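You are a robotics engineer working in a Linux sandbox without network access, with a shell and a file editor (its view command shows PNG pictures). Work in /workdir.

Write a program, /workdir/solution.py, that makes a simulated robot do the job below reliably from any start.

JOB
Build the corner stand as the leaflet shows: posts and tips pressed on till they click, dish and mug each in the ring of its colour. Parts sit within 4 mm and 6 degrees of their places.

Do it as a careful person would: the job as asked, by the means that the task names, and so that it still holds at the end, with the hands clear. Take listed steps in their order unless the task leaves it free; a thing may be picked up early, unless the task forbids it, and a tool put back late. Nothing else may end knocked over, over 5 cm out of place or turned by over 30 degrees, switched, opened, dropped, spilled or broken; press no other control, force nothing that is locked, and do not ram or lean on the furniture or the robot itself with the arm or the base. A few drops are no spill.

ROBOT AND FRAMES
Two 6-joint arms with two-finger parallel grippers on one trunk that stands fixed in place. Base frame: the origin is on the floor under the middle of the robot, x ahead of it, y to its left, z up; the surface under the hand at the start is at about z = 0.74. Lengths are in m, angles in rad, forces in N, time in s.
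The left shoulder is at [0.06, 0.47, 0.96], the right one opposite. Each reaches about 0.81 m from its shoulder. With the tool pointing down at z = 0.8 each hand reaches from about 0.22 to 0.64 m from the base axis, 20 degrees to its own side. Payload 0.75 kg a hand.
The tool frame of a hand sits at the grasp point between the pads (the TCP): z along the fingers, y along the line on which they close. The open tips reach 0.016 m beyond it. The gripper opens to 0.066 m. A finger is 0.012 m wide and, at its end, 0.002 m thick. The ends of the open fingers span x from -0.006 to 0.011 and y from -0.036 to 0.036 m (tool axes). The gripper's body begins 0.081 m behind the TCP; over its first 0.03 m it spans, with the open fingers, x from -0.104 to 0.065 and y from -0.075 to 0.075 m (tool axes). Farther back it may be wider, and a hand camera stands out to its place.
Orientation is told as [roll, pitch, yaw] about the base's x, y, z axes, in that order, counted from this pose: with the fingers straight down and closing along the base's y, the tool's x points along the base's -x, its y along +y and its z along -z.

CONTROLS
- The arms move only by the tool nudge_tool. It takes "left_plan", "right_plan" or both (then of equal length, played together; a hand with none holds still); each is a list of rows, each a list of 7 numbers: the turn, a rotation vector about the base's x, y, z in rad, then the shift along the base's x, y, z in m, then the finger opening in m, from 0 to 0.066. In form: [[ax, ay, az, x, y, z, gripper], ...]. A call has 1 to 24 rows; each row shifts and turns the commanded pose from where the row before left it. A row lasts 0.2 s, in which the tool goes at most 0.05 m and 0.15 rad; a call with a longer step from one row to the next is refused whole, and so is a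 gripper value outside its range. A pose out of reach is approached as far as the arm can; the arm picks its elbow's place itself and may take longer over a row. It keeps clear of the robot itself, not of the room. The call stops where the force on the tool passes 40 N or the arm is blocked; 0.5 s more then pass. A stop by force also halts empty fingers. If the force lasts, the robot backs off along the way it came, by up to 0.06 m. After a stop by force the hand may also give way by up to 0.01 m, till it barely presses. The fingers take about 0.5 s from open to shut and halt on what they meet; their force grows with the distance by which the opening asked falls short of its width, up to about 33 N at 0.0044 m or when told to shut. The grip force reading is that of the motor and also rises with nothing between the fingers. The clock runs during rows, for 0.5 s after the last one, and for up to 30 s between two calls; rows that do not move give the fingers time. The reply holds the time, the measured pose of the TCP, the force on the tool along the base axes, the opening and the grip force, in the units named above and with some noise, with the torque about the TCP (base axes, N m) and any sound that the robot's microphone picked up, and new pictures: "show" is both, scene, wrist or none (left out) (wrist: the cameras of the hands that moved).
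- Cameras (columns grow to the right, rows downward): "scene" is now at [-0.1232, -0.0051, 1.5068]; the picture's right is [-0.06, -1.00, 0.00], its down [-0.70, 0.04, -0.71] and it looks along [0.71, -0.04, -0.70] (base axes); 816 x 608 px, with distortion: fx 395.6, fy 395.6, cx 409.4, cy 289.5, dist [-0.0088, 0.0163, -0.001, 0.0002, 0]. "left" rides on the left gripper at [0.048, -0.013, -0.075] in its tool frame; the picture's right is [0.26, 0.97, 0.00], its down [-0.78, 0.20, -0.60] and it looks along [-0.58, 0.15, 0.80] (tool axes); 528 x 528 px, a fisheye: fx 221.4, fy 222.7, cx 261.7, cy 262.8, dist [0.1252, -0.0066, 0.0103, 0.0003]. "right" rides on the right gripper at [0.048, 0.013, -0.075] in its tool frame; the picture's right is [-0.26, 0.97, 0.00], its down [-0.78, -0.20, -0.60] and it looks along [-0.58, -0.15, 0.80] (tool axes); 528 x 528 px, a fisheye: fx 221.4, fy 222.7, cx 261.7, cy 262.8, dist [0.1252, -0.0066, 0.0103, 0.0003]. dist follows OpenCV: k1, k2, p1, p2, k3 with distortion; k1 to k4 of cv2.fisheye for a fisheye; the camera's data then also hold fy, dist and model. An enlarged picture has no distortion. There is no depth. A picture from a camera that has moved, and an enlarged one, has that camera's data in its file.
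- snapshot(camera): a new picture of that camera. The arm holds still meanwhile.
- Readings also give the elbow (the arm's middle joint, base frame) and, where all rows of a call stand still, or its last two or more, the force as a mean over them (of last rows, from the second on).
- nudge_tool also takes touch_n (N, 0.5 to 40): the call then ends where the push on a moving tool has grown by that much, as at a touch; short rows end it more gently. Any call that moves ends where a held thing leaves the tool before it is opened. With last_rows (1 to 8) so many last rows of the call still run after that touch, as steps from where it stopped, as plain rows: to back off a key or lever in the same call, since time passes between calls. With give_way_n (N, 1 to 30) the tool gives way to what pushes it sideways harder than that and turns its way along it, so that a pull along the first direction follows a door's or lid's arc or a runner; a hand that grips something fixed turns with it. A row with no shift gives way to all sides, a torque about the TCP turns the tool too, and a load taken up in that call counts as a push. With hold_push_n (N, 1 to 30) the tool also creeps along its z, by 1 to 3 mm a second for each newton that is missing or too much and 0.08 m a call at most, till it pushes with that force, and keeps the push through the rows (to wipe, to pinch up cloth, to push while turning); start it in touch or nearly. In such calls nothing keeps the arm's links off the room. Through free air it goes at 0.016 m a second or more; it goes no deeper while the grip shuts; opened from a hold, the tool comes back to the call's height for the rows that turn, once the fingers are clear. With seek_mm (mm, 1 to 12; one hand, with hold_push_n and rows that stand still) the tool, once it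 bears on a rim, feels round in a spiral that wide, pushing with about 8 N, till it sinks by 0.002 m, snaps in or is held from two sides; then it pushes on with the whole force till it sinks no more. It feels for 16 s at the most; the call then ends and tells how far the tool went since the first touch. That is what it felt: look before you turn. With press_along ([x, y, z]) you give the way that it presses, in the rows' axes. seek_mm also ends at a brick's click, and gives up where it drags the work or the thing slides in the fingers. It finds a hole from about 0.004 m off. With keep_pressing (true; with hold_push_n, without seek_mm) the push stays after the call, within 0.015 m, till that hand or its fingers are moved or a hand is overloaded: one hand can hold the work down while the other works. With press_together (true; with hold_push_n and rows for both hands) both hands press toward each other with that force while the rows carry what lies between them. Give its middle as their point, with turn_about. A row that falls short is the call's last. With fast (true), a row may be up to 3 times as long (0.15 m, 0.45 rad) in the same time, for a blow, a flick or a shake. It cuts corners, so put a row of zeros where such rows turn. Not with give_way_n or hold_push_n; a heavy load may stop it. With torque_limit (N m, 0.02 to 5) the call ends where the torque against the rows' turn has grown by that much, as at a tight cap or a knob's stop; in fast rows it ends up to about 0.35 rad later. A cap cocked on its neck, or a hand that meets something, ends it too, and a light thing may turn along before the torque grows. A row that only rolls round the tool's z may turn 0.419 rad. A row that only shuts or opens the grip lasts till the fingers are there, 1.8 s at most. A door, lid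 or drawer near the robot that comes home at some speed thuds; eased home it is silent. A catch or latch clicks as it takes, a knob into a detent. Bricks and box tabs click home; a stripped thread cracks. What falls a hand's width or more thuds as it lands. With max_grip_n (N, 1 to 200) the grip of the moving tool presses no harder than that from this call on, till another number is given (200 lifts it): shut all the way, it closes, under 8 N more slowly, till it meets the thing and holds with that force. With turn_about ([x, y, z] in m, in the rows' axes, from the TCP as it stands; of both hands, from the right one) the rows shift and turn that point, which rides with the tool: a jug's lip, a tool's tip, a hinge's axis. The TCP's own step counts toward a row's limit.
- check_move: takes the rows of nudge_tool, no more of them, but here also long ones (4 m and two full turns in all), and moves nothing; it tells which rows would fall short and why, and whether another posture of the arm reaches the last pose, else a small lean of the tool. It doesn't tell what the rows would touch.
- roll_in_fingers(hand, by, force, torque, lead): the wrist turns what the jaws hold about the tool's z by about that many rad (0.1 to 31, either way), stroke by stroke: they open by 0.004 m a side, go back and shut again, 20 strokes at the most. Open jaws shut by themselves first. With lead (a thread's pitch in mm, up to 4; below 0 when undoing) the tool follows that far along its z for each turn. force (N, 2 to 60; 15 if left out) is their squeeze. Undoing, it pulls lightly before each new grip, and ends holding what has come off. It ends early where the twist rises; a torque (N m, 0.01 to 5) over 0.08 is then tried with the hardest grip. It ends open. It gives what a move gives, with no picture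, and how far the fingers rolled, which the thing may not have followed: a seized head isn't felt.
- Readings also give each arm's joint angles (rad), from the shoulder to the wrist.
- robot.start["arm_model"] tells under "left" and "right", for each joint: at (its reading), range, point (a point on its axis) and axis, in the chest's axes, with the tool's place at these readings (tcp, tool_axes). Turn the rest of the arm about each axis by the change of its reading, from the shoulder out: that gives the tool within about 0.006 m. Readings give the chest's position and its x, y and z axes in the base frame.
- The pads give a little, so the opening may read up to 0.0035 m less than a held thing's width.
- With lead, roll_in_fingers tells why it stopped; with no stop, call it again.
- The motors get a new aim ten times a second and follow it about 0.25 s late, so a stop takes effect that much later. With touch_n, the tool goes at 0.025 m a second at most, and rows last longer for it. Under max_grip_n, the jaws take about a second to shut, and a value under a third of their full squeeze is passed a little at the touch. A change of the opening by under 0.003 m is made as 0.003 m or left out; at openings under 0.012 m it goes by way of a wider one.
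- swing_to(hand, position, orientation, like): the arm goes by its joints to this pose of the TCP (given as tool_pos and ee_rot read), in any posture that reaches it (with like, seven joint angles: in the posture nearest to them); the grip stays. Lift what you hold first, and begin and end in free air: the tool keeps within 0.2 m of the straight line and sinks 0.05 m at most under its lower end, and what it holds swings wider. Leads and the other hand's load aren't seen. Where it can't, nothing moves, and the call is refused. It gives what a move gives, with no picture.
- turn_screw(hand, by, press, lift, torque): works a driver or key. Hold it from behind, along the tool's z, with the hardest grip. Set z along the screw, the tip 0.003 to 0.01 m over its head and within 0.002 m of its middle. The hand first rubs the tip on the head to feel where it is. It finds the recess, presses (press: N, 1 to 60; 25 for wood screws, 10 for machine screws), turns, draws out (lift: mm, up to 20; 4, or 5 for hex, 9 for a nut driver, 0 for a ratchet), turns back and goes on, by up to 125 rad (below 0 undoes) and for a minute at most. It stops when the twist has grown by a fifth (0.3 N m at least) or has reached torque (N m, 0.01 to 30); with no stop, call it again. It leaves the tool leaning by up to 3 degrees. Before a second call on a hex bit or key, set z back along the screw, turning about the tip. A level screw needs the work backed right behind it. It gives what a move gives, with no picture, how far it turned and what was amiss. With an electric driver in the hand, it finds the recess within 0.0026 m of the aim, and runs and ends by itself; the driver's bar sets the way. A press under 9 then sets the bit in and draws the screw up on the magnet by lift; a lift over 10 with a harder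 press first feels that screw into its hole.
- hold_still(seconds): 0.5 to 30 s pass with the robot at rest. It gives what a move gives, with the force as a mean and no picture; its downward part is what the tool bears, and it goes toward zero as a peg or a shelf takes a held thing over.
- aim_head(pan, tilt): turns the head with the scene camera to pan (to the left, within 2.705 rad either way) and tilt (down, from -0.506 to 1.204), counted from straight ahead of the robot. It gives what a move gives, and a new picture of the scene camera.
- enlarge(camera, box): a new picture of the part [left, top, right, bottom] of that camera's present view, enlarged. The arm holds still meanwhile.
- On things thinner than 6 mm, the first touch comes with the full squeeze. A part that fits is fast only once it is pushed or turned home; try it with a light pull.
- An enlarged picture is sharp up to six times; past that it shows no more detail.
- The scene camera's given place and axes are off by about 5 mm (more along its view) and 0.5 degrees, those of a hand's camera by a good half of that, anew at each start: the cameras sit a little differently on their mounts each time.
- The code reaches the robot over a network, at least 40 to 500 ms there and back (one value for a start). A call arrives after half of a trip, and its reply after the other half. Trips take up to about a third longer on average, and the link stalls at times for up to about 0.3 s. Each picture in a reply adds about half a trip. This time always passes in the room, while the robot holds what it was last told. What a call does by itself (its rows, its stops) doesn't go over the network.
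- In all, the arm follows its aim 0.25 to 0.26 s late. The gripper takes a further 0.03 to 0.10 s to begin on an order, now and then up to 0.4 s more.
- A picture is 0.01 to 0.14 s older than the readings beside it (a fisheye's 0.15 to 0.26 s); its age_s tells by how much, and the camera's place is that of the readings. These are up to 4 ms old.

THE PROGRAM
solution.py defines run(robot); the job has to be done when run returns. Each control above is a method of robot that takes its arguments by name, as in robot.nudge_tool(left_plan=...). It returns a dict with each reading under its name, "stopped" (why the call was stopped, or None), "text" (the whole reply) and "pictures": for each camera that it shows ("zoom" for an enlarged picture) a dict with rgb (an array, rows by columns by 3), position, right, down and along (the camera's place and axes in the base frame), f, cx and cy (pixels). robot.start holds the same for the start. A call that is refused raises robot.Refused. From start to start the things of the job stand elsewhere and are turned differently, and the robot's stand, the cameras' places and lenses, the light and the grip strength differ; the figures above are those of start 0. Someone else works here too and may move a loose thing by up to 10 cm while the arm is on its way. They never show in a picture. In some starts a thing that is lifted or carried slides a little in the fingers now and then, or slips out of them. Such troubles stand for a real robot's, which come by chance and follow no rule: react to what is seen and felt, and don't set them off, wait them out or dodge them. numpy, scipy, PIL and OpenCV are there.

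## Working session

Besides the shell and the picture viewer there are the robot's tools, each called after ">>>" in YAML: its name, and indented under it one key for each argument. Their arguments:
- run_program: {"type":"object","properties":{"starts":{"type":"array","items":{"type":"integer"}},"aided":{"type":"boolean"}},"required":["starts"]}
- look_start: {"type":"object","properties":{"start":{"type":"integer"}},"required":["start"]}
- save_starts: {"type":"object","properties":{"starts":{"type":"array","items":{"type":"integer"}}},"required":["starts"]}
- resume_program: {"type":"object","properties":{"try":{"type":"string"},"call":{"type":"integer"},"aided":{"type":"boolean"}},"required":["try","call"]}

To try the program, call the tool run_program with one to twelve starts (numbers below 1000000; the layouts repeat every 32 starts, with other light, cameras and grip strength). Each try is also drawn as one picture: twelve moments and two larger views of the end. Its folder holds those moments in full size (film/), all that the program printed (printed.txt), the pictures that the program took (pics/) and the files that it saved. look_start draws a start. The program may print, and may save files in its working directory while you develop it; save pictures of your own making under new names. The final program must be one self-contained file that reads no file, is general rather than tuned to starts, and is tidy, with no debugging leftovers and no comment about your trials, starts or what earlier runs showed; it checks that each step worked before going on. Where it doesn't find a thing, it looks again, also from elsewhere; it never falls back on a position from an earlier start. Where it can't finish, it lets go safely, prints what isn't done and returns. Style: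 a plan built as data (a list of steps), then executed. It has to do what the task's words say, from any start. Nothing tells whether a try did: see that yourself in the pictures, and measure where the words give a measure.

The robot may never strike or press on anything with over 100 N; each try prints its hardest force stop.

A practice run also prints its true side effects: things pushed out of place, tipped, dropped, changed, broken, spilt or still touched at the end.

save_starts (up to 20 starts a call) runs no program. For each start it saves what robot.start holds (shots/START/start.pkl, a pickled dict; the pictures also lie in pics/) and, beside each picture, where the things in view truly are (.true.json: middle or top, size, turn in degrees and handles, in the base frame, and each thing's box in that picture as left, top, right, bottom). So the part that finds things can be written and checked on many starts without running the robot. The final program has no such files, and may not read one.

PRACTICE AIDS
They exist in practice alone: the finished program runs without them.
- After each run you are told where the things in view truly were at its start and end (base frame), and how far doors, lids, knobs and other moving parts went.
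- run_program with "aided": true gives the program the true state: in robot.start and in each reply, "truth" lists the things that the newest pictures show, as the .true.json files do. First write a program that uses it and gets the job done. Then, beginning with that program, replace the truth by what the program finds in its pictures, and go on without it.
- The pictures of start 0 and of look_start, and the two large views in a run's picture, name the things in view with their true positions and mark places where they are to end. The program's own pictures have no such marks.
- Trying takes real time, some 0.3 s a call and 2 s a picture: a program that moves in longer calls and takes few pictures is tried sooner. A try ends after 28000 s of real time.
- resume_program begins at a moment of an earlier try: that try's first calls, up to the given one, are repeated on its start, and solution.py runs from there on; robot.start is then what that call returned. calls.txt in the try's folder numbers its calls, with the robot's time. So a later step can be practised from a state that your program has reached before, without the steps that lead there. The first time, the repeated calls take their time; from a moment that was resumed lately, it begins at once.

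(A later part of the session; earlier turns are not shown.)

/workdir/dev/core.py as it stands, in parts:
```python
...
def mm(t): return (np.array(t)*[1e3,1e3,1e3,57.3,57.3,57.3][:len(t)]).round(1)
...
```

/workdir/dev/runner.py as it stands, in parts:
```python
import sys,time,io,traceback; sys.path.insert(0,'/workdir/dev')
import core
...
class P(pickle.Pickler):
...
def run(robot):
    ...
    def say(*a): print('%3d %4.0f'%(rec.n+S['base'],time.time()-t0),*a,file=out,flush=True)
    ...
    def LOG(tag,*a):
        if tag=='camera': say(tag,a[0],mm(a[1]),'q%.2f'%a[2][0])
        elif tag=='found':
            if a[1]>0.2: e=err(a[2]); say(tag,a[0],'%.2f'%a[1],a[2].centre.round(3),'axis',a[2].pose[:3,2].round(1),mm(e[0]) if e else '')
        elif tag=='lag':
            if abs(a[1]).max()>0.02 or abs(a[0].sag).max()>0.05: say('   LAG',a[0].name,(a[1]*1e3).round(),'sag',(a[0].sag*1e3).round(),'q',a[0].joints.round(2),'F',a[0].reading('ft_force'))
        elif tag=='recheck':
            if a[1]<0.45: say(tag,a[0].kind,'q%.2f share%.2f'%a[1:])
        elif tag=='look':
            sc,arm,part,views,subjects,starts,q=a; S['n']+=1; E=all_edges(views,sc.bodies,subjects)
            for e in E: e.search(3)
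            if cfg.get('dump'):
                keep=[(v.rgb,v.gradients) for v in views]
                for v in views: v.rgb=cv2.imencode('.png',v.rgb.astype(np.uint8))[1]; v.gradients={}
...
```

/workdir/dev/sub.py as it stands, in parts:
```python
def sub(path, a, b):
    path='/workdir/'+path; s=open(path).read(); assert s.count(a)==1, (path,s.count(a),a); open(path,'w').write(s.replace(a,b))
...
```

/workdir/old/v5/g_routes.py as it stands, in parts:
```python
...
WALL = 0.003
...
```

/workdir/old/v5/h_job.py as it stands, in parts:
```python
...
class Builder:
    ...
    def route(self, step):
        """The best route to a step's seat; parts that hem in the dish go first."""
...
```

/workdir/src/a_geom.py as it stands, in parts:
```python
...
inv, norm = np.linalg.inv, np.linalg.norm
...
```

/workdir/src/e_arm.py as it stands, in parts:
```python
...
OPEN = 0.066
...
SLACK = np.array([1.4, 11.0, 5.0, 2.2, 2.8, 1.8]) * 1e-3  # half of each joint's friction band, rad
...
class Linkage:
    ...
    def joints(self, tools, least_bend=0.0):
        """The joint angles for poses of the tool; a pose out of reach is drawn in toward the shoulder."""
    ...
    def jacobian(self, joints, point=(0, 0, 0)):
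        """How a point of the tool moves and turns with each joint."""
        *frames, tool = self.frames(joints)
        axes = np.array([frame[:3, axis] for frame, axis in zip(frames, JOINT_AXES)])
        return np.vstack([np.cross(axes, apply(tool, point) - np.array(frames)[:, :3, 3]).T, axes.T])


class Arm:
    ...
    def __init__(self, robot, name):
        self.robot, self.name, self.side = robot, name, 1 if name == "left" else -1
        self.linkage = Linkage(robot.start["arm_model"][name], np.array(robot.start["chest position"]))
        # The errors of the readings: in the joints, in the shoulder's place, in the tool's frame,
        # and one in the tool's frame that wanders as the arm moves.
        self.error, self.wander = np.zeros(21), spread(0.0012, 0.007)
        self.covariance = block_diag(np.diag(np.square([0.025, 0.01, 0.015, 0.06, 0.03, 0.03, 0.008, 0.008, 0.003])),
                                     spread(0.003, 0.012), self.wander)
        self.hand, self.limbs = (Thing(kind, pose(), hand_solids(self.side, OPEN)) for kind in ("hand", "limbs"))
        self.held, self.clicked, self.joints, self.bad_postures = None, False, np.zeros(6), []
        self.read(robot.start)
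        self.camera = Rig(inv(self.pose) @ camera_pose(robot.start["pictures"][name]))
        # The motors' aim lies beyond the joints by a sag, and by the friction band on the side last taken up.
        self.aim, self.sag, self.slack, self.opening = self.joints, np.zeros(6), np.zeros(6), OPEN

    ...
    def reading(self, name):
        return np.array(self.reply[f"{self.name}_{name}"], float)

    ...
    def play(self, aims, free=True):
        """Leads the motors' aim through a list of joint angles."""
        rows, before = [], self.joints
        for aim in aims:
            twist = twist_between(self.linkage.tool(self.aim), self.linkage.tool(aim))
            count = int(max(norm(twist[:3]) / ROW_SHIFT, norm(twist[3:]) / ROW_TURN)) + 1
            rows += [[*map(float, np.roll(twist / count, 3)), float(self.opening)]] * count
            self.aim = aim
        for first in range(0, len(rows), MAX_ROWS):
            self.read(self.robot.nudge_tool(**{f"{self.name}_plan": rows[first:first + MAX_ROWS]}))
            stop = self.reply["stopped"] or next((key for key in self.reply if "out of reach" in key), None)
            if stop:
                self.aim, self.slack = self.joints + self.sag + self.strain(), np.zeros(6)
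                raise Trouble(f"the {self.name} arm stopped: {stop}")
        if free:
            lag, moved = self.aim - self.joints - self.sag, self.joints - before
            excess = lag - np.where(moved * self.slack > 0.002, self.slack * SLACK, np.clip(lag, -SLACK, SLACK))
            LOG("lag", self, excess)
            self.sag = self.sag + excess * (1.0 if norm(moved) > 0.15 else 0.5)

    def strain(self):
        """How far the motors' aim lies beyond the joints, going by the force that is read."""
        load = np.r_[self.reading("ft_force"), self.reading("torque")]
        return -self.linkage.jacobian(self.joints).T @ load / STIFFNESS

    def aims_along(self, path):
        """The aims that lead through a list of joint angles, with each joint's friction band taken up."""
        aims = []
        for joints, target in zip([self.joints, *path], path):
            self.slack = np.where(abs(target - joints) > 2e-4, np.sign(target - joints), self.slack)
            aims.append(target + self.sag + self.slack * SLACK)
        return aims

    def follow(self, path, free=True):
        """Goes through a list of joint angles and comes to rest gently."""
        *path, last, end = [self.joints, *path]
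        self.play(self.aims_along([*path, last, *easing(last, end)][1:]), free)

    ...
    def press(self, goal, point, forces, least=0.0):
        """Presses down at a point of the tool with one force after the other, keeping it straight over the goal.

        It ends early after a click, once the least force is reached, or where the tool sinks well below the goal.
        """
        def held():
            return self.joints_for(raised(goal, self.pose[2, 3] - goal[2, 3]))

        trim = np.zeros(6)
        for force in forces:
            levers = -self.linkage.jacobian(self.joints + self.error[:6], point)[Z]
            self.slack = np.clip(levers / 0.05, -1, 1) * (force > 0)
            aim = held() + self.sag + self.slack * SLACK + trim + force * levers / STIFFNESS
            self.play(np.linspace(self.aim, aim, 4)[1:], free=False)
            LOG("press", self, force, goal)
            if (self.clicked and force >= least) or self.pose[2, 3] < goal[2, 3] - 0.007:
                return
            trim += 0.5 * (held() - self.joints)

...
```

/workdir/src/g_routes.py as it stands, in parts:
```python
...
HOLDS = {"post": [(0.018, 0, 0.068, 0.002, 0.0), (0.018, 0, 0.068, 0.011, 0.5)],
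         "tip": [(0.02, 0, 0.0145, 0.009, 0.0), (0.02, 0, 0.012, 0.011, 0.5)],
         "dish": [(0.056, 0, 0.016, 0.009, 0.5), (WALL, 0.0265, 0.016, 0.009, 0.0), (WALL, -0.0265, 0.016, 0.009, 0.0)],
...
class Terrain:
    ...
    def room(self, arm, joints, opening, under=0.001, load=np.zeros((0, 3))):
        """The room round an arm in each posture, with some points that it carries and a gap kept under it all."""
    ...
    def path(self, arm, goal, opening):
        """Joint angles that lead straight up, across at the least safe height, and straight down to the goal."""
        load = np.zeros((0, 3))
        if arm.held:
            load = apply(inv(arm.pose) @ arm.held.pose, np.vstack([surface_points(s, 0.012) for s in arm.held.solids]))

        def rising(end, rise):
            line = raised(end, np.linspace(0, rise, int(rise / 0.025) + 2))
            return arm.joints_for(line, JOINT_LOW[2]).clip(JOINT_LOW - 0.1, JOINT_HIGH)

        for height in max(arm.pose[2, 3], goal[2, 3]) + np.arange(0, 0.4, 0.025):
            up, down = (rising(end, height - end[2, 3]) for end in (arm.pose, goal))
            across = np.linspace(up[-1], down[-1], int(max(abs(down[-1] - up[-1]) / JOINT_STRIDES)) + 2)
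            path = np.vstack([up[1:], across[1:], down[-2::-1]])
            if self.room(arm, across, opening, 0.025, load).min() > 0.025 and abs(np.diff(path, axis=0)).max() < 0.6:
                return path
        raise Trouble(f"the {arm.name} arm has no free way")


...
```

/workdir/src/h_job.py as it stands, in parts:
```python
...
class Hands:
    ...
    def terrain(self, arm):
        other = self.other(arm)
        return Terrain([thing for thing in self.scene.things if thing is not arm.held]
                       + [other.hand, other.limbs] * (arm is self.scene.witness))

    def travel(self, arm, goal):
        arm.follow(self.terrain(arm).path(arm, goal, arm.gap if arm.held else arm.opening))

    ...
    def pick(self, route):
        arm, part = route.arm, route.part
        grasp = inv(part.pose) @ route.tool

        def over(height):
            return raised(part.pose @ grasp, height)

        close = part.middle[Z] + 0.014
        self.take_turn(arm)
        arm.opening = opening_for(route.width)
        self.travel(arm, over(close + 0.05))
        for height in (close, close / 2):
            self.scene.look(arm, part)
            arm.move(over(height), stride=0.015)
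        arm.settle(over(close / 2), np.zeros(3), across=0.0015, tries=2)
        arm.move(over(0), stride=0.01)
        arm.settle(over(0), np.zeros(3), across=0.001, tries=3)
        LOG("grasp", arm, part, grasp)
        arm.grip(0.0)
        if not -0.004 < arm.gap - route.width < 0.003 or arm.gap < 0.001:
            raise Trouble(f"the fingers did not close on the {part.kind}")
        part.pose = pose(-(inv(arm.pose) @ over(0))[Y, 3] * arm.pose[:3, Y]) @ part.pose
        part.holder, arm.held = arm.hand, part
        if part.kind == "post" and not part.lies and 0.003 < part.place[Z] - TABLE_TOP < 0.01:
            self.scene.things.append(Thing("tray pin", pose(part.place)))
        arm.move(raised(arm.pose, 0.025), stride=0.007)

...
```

```bash
cd /workdir; mkdir -p old/v13; cp src/*.py old/v13/; cat > /tmp/e1.py <<'EOF'
import sys; sys.path.insert(0,'/workdir/dev')
from sub import *
A='/workdir/src/e_arm.py'; G='/workdir/src/g_routes.py'; J='/workdir/src/h_job.py'
sub(A,"""        # The motors' aim lies beyond the joints by a sag, and by the friction band on the side last taken up.
        self.aim, self.sag, self.slack, self.opening = self.joints, np.zeros(6), np.zeros(6), OPEN""",
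"""        # The motors' aim lies beyond the joints by the friction band, on the side that was last taken up.
        self.aim, self.slack, self.opening = self.joints, np.zeros(6), OPEN""")
sub(A,'''        """Leads the motors' aim through a list of joint angles."""''','''        """Leads the motors' aim through a list of joint angles; in free air the joints then show where it truly is."""''')
sub(A,"self.aim, self.slack = self.joints + self.sag + self.strain(), np.zeros(6)","self.aim, self.slack = self.joints + self.strain(), np.zeros(6)")
sub(A,"lag, moved = self.aim - self.joints - self.sag, self.joints - before","lag, moved = self.aim - self.joints, self.joints - before")
sub(A,"self.sag = self.sag + excess * (1.0 if norm(moved) > 0.15 else 0.5)","self.aim = self.aim - excess * (1.0 if norm(moved) > 0.15 else 0.5)")
sub(A,"aims.append(target + self.sag + self.slack * SLACK)","aims.append(target + self.slack * SLACK)")
sub(A,"aim = held() + self.sag + self.slack * SLACK","aim = held() + self.slack * SLACK")
sub(G,'''        """Joint angles that lead straight up, across at the least safe height, and straight down to the goal."""''',
'''        """Two lists of joint angles: straight up and across at the least safe height, and down to the goal."""''')
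sub(G,"""            path = np.vstack([up[1:], across[1:], down[-2::-1]])
            if self.room(arm, across, opening, 0.025, load).min() > 0.025 and abs(np.diff(path, axis=0)).max() < 0.6:
                return path""","""            legs = np.vstack([up[1:], across[1:]]), down[-2::-1]
            if (self.room(arm, across, opening, 0.025, load).min() > 0.025
                    and abs(np.diff(np.vstack(legs), axis=0)).max() < 0.6):
                return legs""")
sub(J,"""        arm.follow(self.terrain(arm).path(arm, goal, arm.gap if arm.held else arm.opening))""",
"""        for leg in self.terrain(arm).path(arm, goal, arm.gap if arm.held else arm.opening):
            arm.follow(leg)""")
sub(G,"""[(0.02, 0, 0.0145, 0.009, 0.0), (0.02, 0, 0.012, 0.011, 0.5)]""","""[(0.02, 0, 0.016, 0.009, 0.0), (0.02, 0, 0.014, 0.011, 0.5)]""")
sub(J,"""        if not -0.004 < arm.gap - route.width < 0.003 or arm.gap < 0.001:""",
"""        bend = 0.005 * (route.width == WALL)  # a bent wall keeps the pads farther apart
        if not -0.004 < arm.gap - route.width < 0.003 + bend or arm.gap < 0.001:""")
sub('/workdir/dev/runner.py',"""            if abs(a[1]).max()>0.02 or abs(a[0].sag).max()>0.05: say('   LAG',a[0].name,(a[1]*1e3).round(),'sag',(a[0].sag*1e3).round(),'q',a[0].joints.round(2),'F',a[0].reading('ft_force'))""",
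"""            if abs(a[1]).max()>0.02: say('   LAG',a[0].name,(a[1]*1e3).round(),'mm',mm((a[0].linkage.jacobian(a[0].joints)@a[1])[:3]),'q',a[0].joints.round(2),'F',a[0].reading('ft_force'))
        elif tag=='tries': pass""")
EOF
python3 /tmp/e1.py; grep -n "sag" src/*.py dev/core.py; grep -n "keep_best" -A22 src/d_vision.py | head -40; cat dev/t37.py
```

```text
src/e_arm.py:79:        # The motors' aim lies beyond the joints by a sag, and by the friction band on the side last taken up.
src/e_arm.py:80:        self.aim, self.sag, self.slack, self.opening = self.joints, np.zeros(6), np.zeros(6), OPEN
src/e_arm.py:163:                self.aim, self.slack = self.joints + self.sag + self.strain(), np.zeros(6)
src/e_arm.py:166:            lag, moved = self.aim - self.joints - self.sag, self.joints - before
src/e_arm.py:169:            self.sag = self.sag + excess * (1.0 if norm(moved) > 0.15 else 0.5)
src/e_arm.py:181:            aims.append(target + self.sag + self.slack * SLACK)
src/e_arm.py:232:            aim = held() + self.sag + self.slack * SLACK + trim + force * levers / STIFFNESS
265:def keep_best(bodies, attempt, choices):
266-    """Makes an attempt with each choice, from the same poses; the bodies stay as the best-scored one has left them."""
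267-    def put(frames):
268-        for body, frame in zip(bodies, frames):
269-            body.pose = frame
270-
271-    starts, results = [body.pose for body in bodies], []
272-    for choice in choices:
273-        put(starts)
274-        results.append((attempt(choice), [body.pose for body in bodies]))
275-    LOG("tries", np.round([result[0] for result in results], 2))
276-    put(max(results, key=lambda result: result[0])[1])
277-
278-
279-def scan(view, things, floors, kind, attitudes, within):
280-    """Scores and poses at which one more thing, resting on one of the floors, would fit the picture."""
281-    grid = np.mgrid[0:view.size[1]:3, 0:view.size[0]:3][::-1]
282-    pixels = grid.reshape(2, -1).T
283-    rays = view.rays(pixels)
284-    depth, material, _ = cast(floors, view.eye, rays)
285-    spots = view.eye + rays * np.minimum(depth, 9)[:, None]
286-    explained = np.isfinite(cast([thing for thing in things if thing not in floors], view.eye, rays)[0])
287-    explained = cv2.dilate(explained.reshape(grid.shape[1:]).astype(np.float32), np.ones((3, 3)))
# offline: witness viewpoints for all layouts
import sys,time; sys.path.insert(0,'/workdir/dev')
from core import *
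import core
from t10 import setup
def tele(arm,goal):
    j=arm.joints_for(goal,JOINT_LOW[2]); before=arm.pose; arm.joints=j; arm.hand.pose=arm.true_pose(j)
    if arm.held: arm.held.pose=arm.pose@inv(before)@arm.held.pose
    arm.hand.reshape(hand_solids(arm.side,arm.gap)); arm.limbs.reshape(limb_solids([f[:3,3] for f in arm.linkage.frames(j)[1:4]]))
def parkpose(arm): p=np.array([0.3,0.55*arm.side,1.04]); return pose(p)@leaning(arm.heading(p),0.3)
for s in map(int,sys.argv[1:]):
    b,sc,base=setup(s); out=[]; t0=time.time(); H=b.hands
    for a in b.arms: tele(a,parkpose(a))
    def pick(r):
        r.arm.gap=r.width; tele(r.arm,r.tool); r.arm.held=r.part; r.part.holder=r.arm.hand
        if r.part.kind=='post' and not r.part.lies and r.part.place[2]>.743: sc.things.append(Thing('tray pin',pose(r.part.place)))
    def fit_on(arm,seat):
        p=arm.held
        if seat.tight:
            tele(arm,arm.bringing(seat.pose,seat.depth+0.035)); w=sc.witness=H.other(arm); w.gap=OPEN; tele(w,parkpose(w))
            try:
                g=H.viewpoint(w); path=H.terrain(w).path(w,g,OPEN); tele(w,g); tele(arm,arm.bringing(seat.pose,seat.depth+0.007))
                pic=dict(rgb=np.zeros((528,528,3)),f=900.,cx=264,cy=264); eye=(w.pose@w.camera.pose)[:3,3]
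                v=View(pic,Rig(pose(eye,swing(UP,unit(p.centre-eye))))); n=len(Edges(v,p,sc.bodies)); n0=len(Edges(v,p,[sc.table,p]))
                r0=unit((p.centre-(arm.pose@arm.camera.pose)[:3,3])*(1,1,0)); r1=unit((p.centre-eye)*(1,1,0))
                back=H.terrain(w).path(w,parkpose(w),OPEN)
                out.append('%s%s %.1f r%.1f a%.0f %d|'%(p.kind[0],w.name[0],np.arccos(-g[2,2]),abs(w.joints[3]),np.degrees(np.arccos(r0@r1)),n))
            except Trouble as t: out.append('[%s]'%t)
            sc.witness=None; tele(w,parkpose(w))
        p.pose=seat.pose; p.holder=seat.support; arm.held=None; p.home=p.fast=True; tele(arm,parkpose(arm))
    def put_down(arm,f,fall): p=arm.held; p.pose=f; p.holder=None; arm.held=None; tele(arm,parkpose(arm))
    H.pick,H.fit_on,H.put_down=pick,fit_on,put_down; b.prepared=True; b.take_stock=H.get_clear=lambda:None; b.look_around=lambda v:None
    core.print=lambda t:out.append('[%s]'%t[:45])
    b.build(); print(s,'%.0fs'%(time.time()-t0),''.join(out).replace('[The stand is built.]',''),flush=True)Traceback (most recent call last):
  File "/tmp/e1.py", line 4, in <module>
    sub(A,"""        # The motors' aim lies beyond the joints by a sag, and by the friction band on the side last taken up.
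    ~~~^^^^^^^^^^^^^^^^^^^^^^^^^^^^^^^^^^^^^^^^^^^^^^^^^^^^^^^^^^^^^^^^^^^^^^^^^^^^^^^^^^^^^^^^^^^^^^^^^^^^^^^^^^^^^^^^^^^^
            self.aim, self.sag, self.slack, self.opening = self.joints, np.zeros(6), np.zeros(6), OPEN""",
            ^^^^^^^^^^^^^^^^^^^^^^^^^^^^^^^^^^^^^^^^^^^^^^^^^^^^^^^^^^^^^^^^^^^^^^^^^^^^^^^^^^^^^^^^^^^^^^
    """        # The motors' aim lies beyond the joints by the friction band, on the side that was last taken up.
    ^^^^^^^^^^^^^^^^^^^^^^^^^^^^^^^^^^^^^^^^^^^^^^^^^^^^^^^^^^^^^^^^^^^^^^^^^^^^^^^^^^^^^^^^^^^^^^^^^^^^^^^^^^^^^
            self.aim, self.slack, self.opening = self.joints, np.zeros(6), OPEN""")
            ^^^^^^^^^^^^^^^^^^^^^^^^^^^^^^^^^^^^^^^^^^^^^^^^^^^^^^^^^^^^^^^^^^^^^^^
  File "/workdir/dev/sub.py", line 2, in sub
    path='/workdir/'+path; s=open(path).read(); assert s.count(a)==1, (path,s.count(a),a); open(path,'w').write(s.replace(a,b))
                             ~~~~^^^^^^
FileNotFoundError: [Errno 2] No such file or directory: '/workdir//workdir/src/e_arm.py'
```

```bash
cd /workdir; sed -i "s#'/workdir/src/#'src/#g; s#sub('/workdir/dev/#sub('dev/#" /tmp/e1.py; python3 /tmp/e1.py; grep -n "sag" src/*.py dev/core.py; sed -n 1,264p src/d_vision.py
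```

```text
# ----------------------------------------------------------------------------
# Pictures, and fitting the models' edges to them
# ----------------------------------------------------------------------------

GRADIENT_UNIT = 1e-4


def camera_pose(picture):
    u, _, v = np.linalg.svd(np.array([picture["right"], picture["down"], picture["along"]], float).T)
    return pose(picture["position"], u @ v)


def features(rgb):
    """Brightness, orange against blue and green, on the scale of LOOKS."""
    red, green, blue = np.moveaxis(np.float32(rgb), -1, 0)
    total = red + green + blue + 30
    return np.stack([0.12 * np.log(total / 3), (red - blue) / total, (green - (red + blue) / 2) / total], -1)


def sample(image, pixels):
    flat = np.asarray(pixels, np.float32).reshape(-1, 2)
    grid = np.resize(flat, (len(flat) // 1024 + 1, 1024, 2))
    values = cv2.remap(image, grid, None, cv2.INTER_LINEAR, borderMode=cv2.BORDER_REPLICATE)
    return values.reshape(-1, image.shape[2])[:len(flat)].reshape(*np.shape(pixels)[:-1], image.shape[2])


class Rig:
    """What a camera rides on."""

    def __init__(self, frame):
        self.pose = frame


class View:
    """A picture taken by a camera that sits at `mount` on `rig`."""

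    def __init__(self, picture, rig, mount=np.eye(4)):
        self.rig, self.mount = rig, mount
        self.focal = np.array([picture["f"], picture.get("fy", picture["f"])], float)
        self.middle = np.array([picture["cx"], picture["cy"]], float)
        self.model, self.dist = picture.get("model"), picture.get("dist")
        self.rgb = np.ascontiguousarray(picture["rgb"], np.uint8)
        self.size = np.array(self.rgb.shape[1::-1])
        self.gradients = {}

    @property
    def pose(self):
        return self.rig.pose @ self.mount

    @property
    def eye(self):
        return self.pose[:3, 3]

    def project(self, points):
        p = apply(inv(self.pose), points)
        if self.model == "fisheye":
            angle = np.arctan2(np.hypot(p[..., :1], p[..., 1:2]), p[..., 2:])
            xy = unit(p[..., :2]) * angle * np.polyval([*self.dist[::-1], 1], angle ** 2)
        else:
            xy = p[..., :2] / np.maximum(p[..., 2:], 1e-4)
            if self.model:
                k1, k2, p1, p2, k3 = self.dist
                r2 = np.minimum((xy ** 2).sum(-1, keepdims=True), 4.0)
                xy = xy * (np.polyval([k3, k2, k1, 1], r2) + 2 * xy @ [[p2], [p1]]) + r2 * [p2, p1]
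        return xy * self.focal + self.middle

    def rays(self, pixels):
        xy = (pixels - self.middle) / self.focal
        if self.model == "fisheye":
            angles = np.linspace(0, 1.7, 600)
            angle = np.interp(norm(xy, axis=1), angles * np.polyval([*self.dist[::-1], 1], angles ** 2), angles)
            local = np.c_[unit(xy) * np.sin(angle)[:, None], np.cos(angle)]
        else:
            if self.model:
                xy = cv2.undistortPoints(xy[:, None], np.eye(3), np.array(self.dist, float))[:, 0]
            local = unit(np.c_[xy, np.ones(len(xy))])
        return local @ self.pose[:3, :3].T

    def shows(self, pixels, border=4):
        inside = ((pixels > border) & (pixels < self.size - 1 - border)).all(-1)
        if self.model == "fisheye":
            inside &= norm(pixels - self.middle, axis=-1) < 275
        return inside

    def scale_at(self, point):
        """About how many pixels a metre takes at that point."""
        return self.focal[0] / norm(point - self.eye)

    def detail(self, point):
        """The same, but nothing where the point is not in the picture."""
        return self.scale_at(point) * self.shows(self.project(point), 15)

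    def gradient(self, blur):
        """The steps of the features along the rows and the columns, as high as they are at an edge.

        It takes little memory: it counts in whole GRADIENT_UNITs, and is the smaller the more it is blurred.
        """
        if blur not in self.gradients:
            down, right = np.gradient(cv2.GaussianBlur(features(self.rgb), (0, 0), blur), axis=(0, 1))
            steps = np.dstack([right, down]) * float(2.5 * np.hypot(blur, 1) / GRADIENT_UNIT)
            self.gradients[blur] = cv2.resize(steps, (self.size // int(blur)).tolist()).astype(np.int16)
        return self.gradients[blur]


class Edges:
    """The points of a thing's edges at which a view should show a change of colour."""

    def __init__(self, view, thing, things, spacing=5.0):
        self.view, self.thing = view, thing
        eye, scale = view.eye, view.scale_at(thing.centre)
        pieces = [piece for solid in thing.solids
                  for piece in solid.edges(apply(inv(thing.pose), eye), max(spacing / scale, 0.0006))]
        local, along = (np.vstack(part) for part in zip(*pieces))
        points, along = apply(thing.pose, local), along @ thing.pose[:3, :3].T
        shown = view.shows(view.project(points)) & ((points - eye) @ view.pose[:3, Z] > 0.005)
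        local, points, along = local[shown], points[shown], along[shown]
        across = unit(np.cross(points - eye, along))
        beside = points + np.multiply.outer([-2.5 / scale - 0.0003, -0.0003, 0.0003, 2.5 / scale + 0.0003], across)
        depth, material, owner = (a.reshape(4, -1) for a in cast(things, eye, unit(beside - eye).reshape(-1, 3)))
        changes = np.nan_to_num(np.diff(LOOK[material], axis=0))
        change, (before, size, after) = changes[1], norm(changes, axis=2)
        front = np.argmin(depth[1:3], axis=0) + 1, np.arange(len(points))
        wooden = WOODEN[material].all(0)
        keep = ((owner[front] == things.index(thing)) & (abs(depth[front] - norm(points - eye, axis=1)) < 0.008)
                & (size > 0.05) & (np.maximum(before, after) < np.where(wooden, 0.6, 0.35) * size))
        for fickle, foils in FICKLE.items():
            keep &= (material != MATERIAL[fickle]).all(0) | np.isin(material, [MATERIAL[foil] for foil in foils]).any(0)
        self.local, self.change, self.wooden = local[keep], change[keep], wooden[keep]
        self.outward = -np.diff((owner[1:3, keep] == things.index(thing)).astype(int), axis=0)[0]
        self.pixels = self.targets = view.project(points[keep])
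        self.normals = unit(view.project(points[keep] + 1e-4 * along[keep]) - self.pixels)[:, ::-1] * [1, -1]
        side = view.project(points[keep] + 1e-4 * across[keep]) - self.pixels
        self.normals *= np.sign((side * self.normals).sum(1, keepdims=True))
        self.found = np.zeros(len(self.local), bool)

    def __len__(self):
        return len(self.local)

    def strength(self, steps, some=slice(None)):
        """The share of the expected change that is in these steps; between two kinds of wood any change counts."""
        change = np.float32(self.change[some])
        expected = (steps * (change / (change ** 2).sum(1, keepdims=True))).sum(-1)
        return np.where(self.wooden[some], np.hypot(2 * steps[..., 0], steps[..., 1]) / 0.13, expected)

    def search(self, reach):
        """Looks up to `reach` pixels across each edge for the change of colour."""
        offsets = np.arange(-reach - 4, reach + 4.1, 0.5)[:, None]
        line, along = self.pixels + offsets[..., None] * self.normals, self.normals[:, ::-1] * [1, -1]
        strip = np.mean([sample(self.view.rgb, line + k * along) for k in (-1.5, 0, 1.5)], axis=0)
        step = self.strength(8 * gaussian_filter1d(features(strip), 2.0, axis=0, order=1))
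        peak = (step >= np.roll(step, 1, 0)) & (step > np.roll(step, -1, 0)) & (abs(offsets) <= reach)
        merit = np.where(peak, np.minimum(step, 1.2) * np.exp(-(offsets / (1.3 * reach)) ** 2), 0)
        best, points = merit.argmax(0), np.arange(len(self))
        self.found = (merit[best, points] > 0) & (step[best, points] > 0.17)
        # The features tell which edge it is, but lean toward its dark side: the plain colours tell where it lies.
        slope = norm(gaussian_filter1d(strip, 1.5, axis=0, order=1), axis=-1)
        best = np.where(abs(offsets - offsets[best, 0]) <= 1.5, slope, 0).argmax(0).clip(1, len(offsets) - 2)
        before, top, after = (slope[best + k, points] for k in (-1, 0, 1))
        bend = np.minimum(before - 2 * top + after, -1e-9)
        offset = offsets[best, 0] + 0.25 * np.clip((before - after) / bend, -1, 1)
        self.targets = self.pixels + np.where(self.found, offset, 0)[:, None] * self.normals

    def errors(self):
        return ((self.targets - self.view.project(apply(self.thing.pose, self.local))) * self.normals).sum(1)

    def contrast(self, gradient, pixels, some=slice(None)):
        """For each set of places of the points: how well the edges show there, 1 at best."""
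        steps = sample(gradient, (pixels + 0.5) * (gradient.shape[1::-1] / self.view.size) - 0.5)
        x, y = np.float32(GRADIENT_UNIT * self.normals[some]).T[..., None]
        across = self.strength(x * steps[..., :3] + y * steps[..., 3:], some)
        along = self.strength(y * steps[..., :3] - x * steps[..., 3:], some)
        return np.clip(2.5 * (across - abs(along)), -0.3, 1).mean(-1)

    def motion(self, body):
        """How the points move in the picture with a twist of a body."""
        sign = self.thing.moves_with(body) - (body is self.view.rig)
        if not sign:
            return np.zeros((len(self), 2, 6))
        points = apply(self.thing.pose, self.local)
        here = self.view.project(points)
        shift = np.stack([self.view.project(points + 1e-5 * axis) - here for axis in np.eye(3)], -1) / 1e-5
        return sign * np.concatenate([shift, np.cross((points - body.pose[:3, 3])[:, None], shift)], -1)

    def slopes(self, free):
        """How the errors fall with a twist of each free body."""
        return np.hstack([np.einsum("ij,ijk->ik", self.normals, self.motion(body)) for body in free])


def all_edges(views, things, subjects):
    return [edges for view in views for thing in subjects if len(edges := Edges(view, thing, things))]


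def likeness(views, things, subjects):
    """How well the subjects' edges show in the pictures (1 at best), and how many points of them are in sight."""
    edges = all_edges(views, things, subjects)
    count = sum(map(len, edges))
    return sum(len(e) * e.contrast(e.view.gradient(1), e.pixels) for e in edges) / (count + 3), count


def move_body(body, twist, things):
    """Twists a body, and with it what it holds."""
    before = body.pose
    body.pose = twisted(before, twist)
    for thing in things:
        if thing is not body and thing.moves_with(body):
            thing.pose = body.pose @ inv(before) @ thing.pose


def hunt(views, things, subjects, body, covariance, effort=1.0):
    """Tries many likely twists of a body, and applies the one that lays the edges best on the pictures."""
    edges = all_edges(views, things, subjects)
    if not edges:
        return
    some = slice(None, None, sum(map(len, edges)) // 200 + 1)
    root = np.linalg.cholesky(covariance)
    motions = [e.motion(body)[some] @ root for e in edges]
    shares = np.array([len(m) for m in motions]) / sum(map(len, motions))
    random, best = np.random.default_rng(0), np.zeros((1, 6))
    for width, count in zip((1.3, 0.45, 0.2, 0.1), (effort * np.array([4000, 2000, 1000, 1000])).astype(int)):
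        tries = np.vstack([best, np.resize(best, (count, 6)) + width * random.standard_normal((count, 6))])
        score = -0.004 * (tries ** 2).sum(1)
        for e, motion, share in zip(edges, motions, shares):
            blur = 2 ** int(np.log2(np.clip(width * np.median(norm(motion, axis=(1, 2))) / 2.5, 1, 8)))
            for batch in np.array_split(np.arange(len(tries)), len(tries) // 1000 + 1):
                pixels = e.pixels[some] + np.tensordot(tries[batch], motion, (1, 2))
                score[batch] += share * e.contrast(e.view.gradient(blur), pixels, some)
        best = tries[np.argsort(-score)[:25]]
    move_body(body, root @ best[0], things)


def fit(views, things, subjects, priors, reaches=(8, 5, 3), starts=None):
    """Moves the bodies in `priors` (body: covariance) till the subjects' edges lie on the pictures.

    `starts` has the poses from which some priors count. Returns the covariance of each body.
    """
    free = list(priors)
    firmness = block_diag(*[inv(priors[body]) for body in free])
    moved = np.concatenate([twist_between((starts or {}).get(body, body.pose), body.pose) for body in free])
    for reach in reaches:
        edges = all_edges(views, things, subjects)
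        for e in edges:
            e.search(reach)
        slopes = [e.slopes(free) for e in edges]
        for width in (0.6 * reach, 0.35 * reach, 0.25 * reach):
            normal, pull = firmness.copy(), -firmness @ moved
            for e, slope in zip(edges, slopes):
                noise = np.hypot(1.0, 0.00025 * e.view.scale_at(e.thing.centre))
                errors = e.errors()
                weight = e.found / (1 + (errors / width) ** 2) ** 2 / noise ** 2
                # A whole outline may show a little too wide or too narrow: that tells nothing of the distance.
                swell = weight * e.outward
                weighted = slope.T * weight - np.outer(slope.T @ swell, swell) / (swell @ e.outward + 2 / noise ** 2)
                normal += weighted @ slope
                pull += weighted @ errors
            step = np.linalg.solve(normal, pull)
            moved = moved + step
            for body, twist in zip(free, step.reshape(-1, 6)):
                move_body(body, twist, things)
    covariance = inv(normal)
    return {body: covariance[6 * k:6 * k + 6, 6 * k:6 * k + 6] for k, body in enumerate(free)}
```

```bash
cd /workdir; cat dev/both.sh; time bash dev/both.sh t37.py $(seq 0 31) 2>&1 | cut -c1-250
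```

```text
#!/bin/bash
# both.sh script a b c d ... : runs the script on the starts in two processes
export OMP_NUM_THREADS=1 OPENBLAS_NUM_THREADS=1
s=$1; shift; n=$(( ($#+1)/2 ))
python3 $s "${@:1:$n}" > /tmp/a.txt 2>&1 &
python3 $s "${@:$((n+1))}" > /tmp/b.txt 2>&1; wait; cat /tmp/a.txt /tmp/b.txt
python3.13: can't open file '/workdir/t37.py': [Errno 2] No such file or directory
python3.13: can't open file '/workdir/t37.py': [Errno 2] No such file or directory
real	0m0.034s
user	0m0.029s
sys	0m0.019s
```

```bash
cd /workdir; nproc; time bash dev/both.sh dev/t37.py $(seq 0 31) 2>&1 | cut -c1-250
```

```text
2
Still running in the background as job /tmp/bash_jobs.1000/a33ff95803ea (pid 4999).
```

```bash
cat /tmp/bash_jobs.1000/a33ff95803ea/stdout | cut -c1-200
```

```text
2
0 24s pl 0.7 r0.7 a123 108|pl 0.7 r0.6 a112 97|pl 0.7 r0.7 a131 82|pl 0.7 r0.6 a108 108|pl 0.8 r0.7 a113 98|pl 0.8 r0.0 a97 84|tl 1.0 r0.7 a124 44|tl 1.0 r0.0 a170 38|tl 1.0 r0.0 a135 50|
1 35s pr 0.7 r0.0 a166 137|pl 0.7 r0.7 a126 111|pl 0.7 r0.8 a126 111|pr 0.7 r0.0 a167 141|pl 0.8 r0.0 a92 101|pl 1.0 r0.0 a92 102|tr 1.0 r0.0 a75 39|tr 1.0 r0.9 a92 42|tl 0.8 r0.6 a95 42|
2 40s pl 0.7 r0.6 a107 109|pl 0.8 r0.8 a112 91|pl 0.8 r1.0 a128 105|pl 0.7 r0.5 a122 114|pl 0.8 r0.7 a113 98|pl 0.8 r0.0 a95 93|tl 1.0 r0.7 a122 45|tl 1.0 r0.0 a95 44|tl 1.0 r0.9 a86 46|
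3 28s pr 1.0 r0.9 a52 82|pr 1.0 r1.1 a108 87|pr 1.0 r1.0 a66 65|pr 1.0 r0.0 a96 91|pr 1.0 r0.9 a95 92|pr 1.0 r0.9 a66 67|tr 1.0 r0.0 a80 35|tr 1.0 r0.6 a90 43|tr 1.0 r0.6 a104 43|
4 32s pr 0.8 r0.0 a102 89|pr 1.0 r1.1 a117 85|pr 1.0 r1.0 a73 64|pr 1.0 r0.6 a91 85|pr 1.0 r0.9 a104 87|pr 1.0 r0.9 a73 66|tr 1.0 r0.0 a73 26|tr 1.0 r0.0 a82 48|tr 1.0 r0.0 a78 35|
5 48s [the right arm has no place to look from]pr 0.8 r0.8 a144 113|pr 1.0 r1.1 a75 76|pr 1.0 r0.9 a91 75|pl 0.7 r0.6 a114 113|pl 1.0 r0.0 a97 143|tr 1.0 r0.0 a84 46|tr 1.0 r0.0 a79 43|tr 1.0 r0.0 a89
6 34s pr 1.0 r0.9 a90 67|pr 0.8 r0.8 a117 95|pr 0.8 r0.0 a146 111|pr 1.0 r0.7 a88 82|pr 0.8 r0.7 a134 115|pr 0.8 r0.0 a160 130|tr 1.0 r0.5 a87 39|tr 1.0 r0.0 a83 48|tr 1.0 r0.0 a65 26|
7 38s pl 0.7 r0.7 a114 112|pl 0.8 r0.9 a120 93|pl 0.7 r0.6 a118 105|pl 0.7 r0.6 a114 110|pl 0.8 r0.7 a121 100|pl 0.8 r0.0 a101 101|tr 1.0 r0.0 a79 46|tl 0.8 r0.7 a174 42|tl 1.0 r0.0 a157 46|
8 35s pl 0.7 r0.7 a118 125|pl 0.7 r0.5 a107 96|pl 0.7 r0.0 a105 104|pl 0.7 r0.6 a118 115|pl 0.8 r0.0 a91 86|pl 0.8 r0.0 a106 104|tr 1.0 r0.0 a78 46|tl 1.0 r0.9 a156 40|tl 1.0 r0.0 a163 47|
9 29s pr 1.0 r1.1 a70 80|pl 0.7 r0.7 a119 108|pl 0.7 r0.0 a98 107|pr 1.0 r0.9 a41 68|pl 0.7 r0.6 a119 113|pl 0.8 r0.0 a98 112|tr 1.0 r0.0 a79 41|tl 1.0 r0.0 a86 43|tl 0.8 r0.6 a101 42|
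10 31s pr 0.8 r0.7 a136 112|pl 0.7 r0.6 a112 100|pl 0.7 r0.7 a128 129|pl 0.7 r0.6 a120 117|pl 0.7 r0.5 a112 110|pl 0.8 r0.0 a94 102|tr 1.0 r0.8 a124 46|tl 0.8 r0.0 a94 42|tl 0.8 r0.6 a97 40|
11 31s pl 0.7 r0.7 a121 129|pl 0.7 r0.6 a110 100|pl 0.7 r0.7 a130 111|pl 0.8 r0.0 a87 115|pl 0.7 r0.5 a111 114|pl 0.8 r0.0 a96 96|tr 1.0 r0.8 a107 37|tl 0.8 r0.0 a108 45|tl 1.0 r0.0 a97 42|
12 31s pr 1.0 r1.0 a36 66|pl 0.7 r0.6 a108 109|pl 0.7 r0.7 a126 109|pr 1.0 r0.9 a95 91|pl 0.7 r0.5 a108 110|pl 0.8 r0.0 a92 99|tr 1.0 r0.0 a74 26|tr 1.0 r0.8 a134 47|tl 0.7 r0.4 a91 37|
13 30s pl 0.7 r0.6 a112 122|pl 0.8 r0.9 a120 96|pl 0.7 r0.0 a95 99|pl 0.7 r0.5 a112 114|pl 0.8 r0.7 a120 78|pl 0.8 r0.0 a96 104|tr 1.0 r0.8 a84 47|tl 1.0 r0.0 a161 43|tl 1.0 r0.0 a97 45|
14 34s pl 0.7 r0.7 a116 130|pl 0.7 r0.6 a107 101|pl 0.7 r0.7 a122 112|pr 1.0 r0.9 a80 96|pl 0.8 r0.7 a108 103|pl 0.8 r0.0 a103 105|tr 1.0 r0.8 a96 37|tl 0.8 r0.7 a136 40|tl 1.0 r0.0 a89 43|
15 31s pl 0.7 r0.7 a113 115|pl 0.7 r0.6 a102 106|pl 0.7 r0.7 a122 107|pl 0.7 r0.5 a113 119|pl 0.8 r0.7 a103 105|pl 0.7 r0.6 a122 110|tr 1.0 r0.0 a76 41|tl 0.8 r0.0 a99 43|tl 1.0 r0.8 a133 45|
16 39s pr 0.8 r0.0 a107 105|pl 0.7 r0.6 a116 97|pl 0.7 r0.7 a114 133|pr 0.8 r0.0 a123 122|pl 0.7 r0.5 a117 112|pl 0.7 r0.6 a113 114|tr 1.0 r0.0 a77 41|tl 1.0 r0.9 a88 36|tr 1.0 r0.8 a118 44|
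17 37s pr 1.0 r1.0 a64 78|pl 0.7 r0.6 a120 110|pl 0.7 r0.7 a114 115|pr 0.8 r0.0 a121 122|pl 0.7 r0.5 a120 113|pl 0.7 r0.6 a114 116|tr 1.0 r0.0 a75 40|tl 0.8 r0.7 a92 41|tr 1.0 r0.6 a98 42|
18 28s pl 0.7 r0.6 a109 134|pl 0.7 r0.5 a114 101|pl 0.7 r0.7 a129 113|pl 0.7 r0.5 a109 112|pl 0.8 r0.7 a115 103|pl 0.8 r0.0 a96 97|tr 1.0 r0.8 a100 36|tl 0.8 r0.4 a94 42|tl 0.8 r0.5 a99 43|
19 27s pr 1.0 r0.8 a60 84|pr 1.0 r1.1 a117 86|pr 1.0 r1.0 a73 63|pr 1.0 r0.6 a91 83|pr 1.0 r0.9 a89 82|pr 1.0 r0.8 a56 64|tr 1.0 r0.0 a72 28|tr 1.0 r0.0 a83 45|tr 1.0 r0.5 a98 43|
20 50s pr 0.8 r0.0 a104 101|pr 1.0 r1.1 a61 77|pr 0.8 r0.0 a173 125|pr 1.0 r0.6 a89 81|pl 0.7 r0.5 a117 117|pr 1.0 r0.0 a79 80|tr 1.0 r0.0 a73 23|tr 1.0 r0.6 a164 31|tr 1.0 r0.0 a53 22|
21 29s pr 0.8 r0.0 a171 160|pr 1.0 r1.1 a64 89|pl 0.7 r0.0 a104 132|pr 0.8 r0.0 a156 125|pl 0.7 r0.5 a117 113|pl 0.8 r0.0 a104 104|tr 1.0 r0.0 a79 41|tr 1.0 r0.8 a123 48|tl 0.8 r0.6 a92 43|
22 36s pr 1.0 r1.1 a29 66|pl 0.7 r0.7 a116 108|pl 0.7 r0.0 a99 134|pr 0.7 r0.0 a159 134|pl 0.7 r0.5 a117 112|pl 0.8 r0.0 a100 105|tr 1.0 r0.0 a82 45|tl 1.0 r0.9 a88 44|tl 0.7 r0.4 a98 44|
23 50s pr 0.7 r0.0 a168 153|pl 0.7 r0.7 a124 98|pl 0.7 r0.0 a105 130|pl 0.7 r0.6 a117 115|pl 0.8 r0.0 a91 93|pl 1.0 r0.0 a106 101|tr 1.0 r0.6 a93 43|tl 1.0 r0.7 a155 43|tl 0.8 r0.0 a106 42|
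24 32s pr 1.0 r1.0 a79 92|pr 0.8 r0.8 a73 104|pl 0.7 r0.7 a122 124|pr 1.0 r0.0 a105 99|pl 0.7 r0.5 a105 103|pl 0.8 r0.0 a88 99|tr 1.0 r0.5 a90 45|tl 0.8 r0.7 a106 45|tl 0.7 r0.0 a103 44|
25 33s pr 1.0 r0.9 a76 78|pr 0.8 r0.8 a117 90|pr 1.0 r1.0 a73 64|pr 1.0 r0.8 a107 79|pr 1.0 r1.0 a104 84|pr 1.0 r0.9 a73 66|tr 1.0 r0.5 a88 46|tr 1.0 r0.0 a82 41|tr 1.0 r0.6 a99 38|
26 42s pr 1.0 r1.0 a72 92|pl 0.7 r0.6 a112 122|pl 0.7 r0.7 a108 112|pr 1.0 r0.9 a58 84|pl 0.7 r0.5 a112 113|pl 0.7 r0.6 a108 116|tr 1.0 r0.0 a67 29|tl 1.0 r0.9 a84 39|tr 1.0 r0.8 a124 44|
27 35s [the right arm has no place to look from]pr 0.8 r0.8 a121 99|pr 1.0 r1.1 a54 65|pr 0.8 r0.0 a154 124|pl 0.7 r0.6 a119 119|pl 0.8 r0.0 a87 114|tr 1.0 r0.0 a77 43|tr 1.0 r0.8 a137 47|tr 1.0 r0.6 
28 32s pr 1.0 r1.1 a33 68|pl 0.7 r0.6 a112 122|pl 0.7 r0.7 a131 112|pr 0.8 r0.0 a119 107|pl 0.7 r0.5 a112 113|pl 0.8 r0.0 a97 98|tr 1.0 r0.0 a87 46|tl 0.7 r0.0 a108 44|tr 1.0 r0.7 a115 27|
29 31s pr 1.0 r1.1 a25 65|pl 0.7 r0.7 a121 109|pl 0.7 r0.0 a106 130|pr 0.7 r0.0 a170 163|pl 0.7 r0.6 a122 113|pl 1.0 r0.0 a106 101|tr 1.0 r0.0 a77 42|tl 0.8 r0.7 a93 44|tl 0.8 r0.0 a107 43|
30 68s pr 1.0 r0.9 a68 66|pr 1.0 r1.1 a63 65|[the right arm has no place to look from]pr 1.0 r0.6 a80 85|pl 0.7 r0.6 a101 112|pr 1.0 r0.9 a117 92|tr 1.0 r0.0 a76 42|tr 1.0 r0.0 a154 30|tr 1.0 r0.0 a82
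31 37s pl 0.7 r0.7 a115 111|pl 0.8 r1.0 a123 85|pl 0.7 r0.0 a99 105|pr 1.0 r1.0 a113 115|pl 0.8 r0.0 a89 80|pl 0.8 r0.0 a100 104|tr 1.0 r0.8 a114 37|tl 0.7 r0.5 a102 45|tr 1.0 r0.8 a107 42|
```

```bash
cd /workdir
cat solution.py; cat dev/cfg.json; df -h /workdir | tail -1; du -sh runs
```

```text
import sys
sys.path.insert(0, '/workdir/dev')
import runner


def run(robot):
    runner.run(robot)
{"dump":1}
/dev/vda        252G   26G   56G  33% /
24G	runs
```

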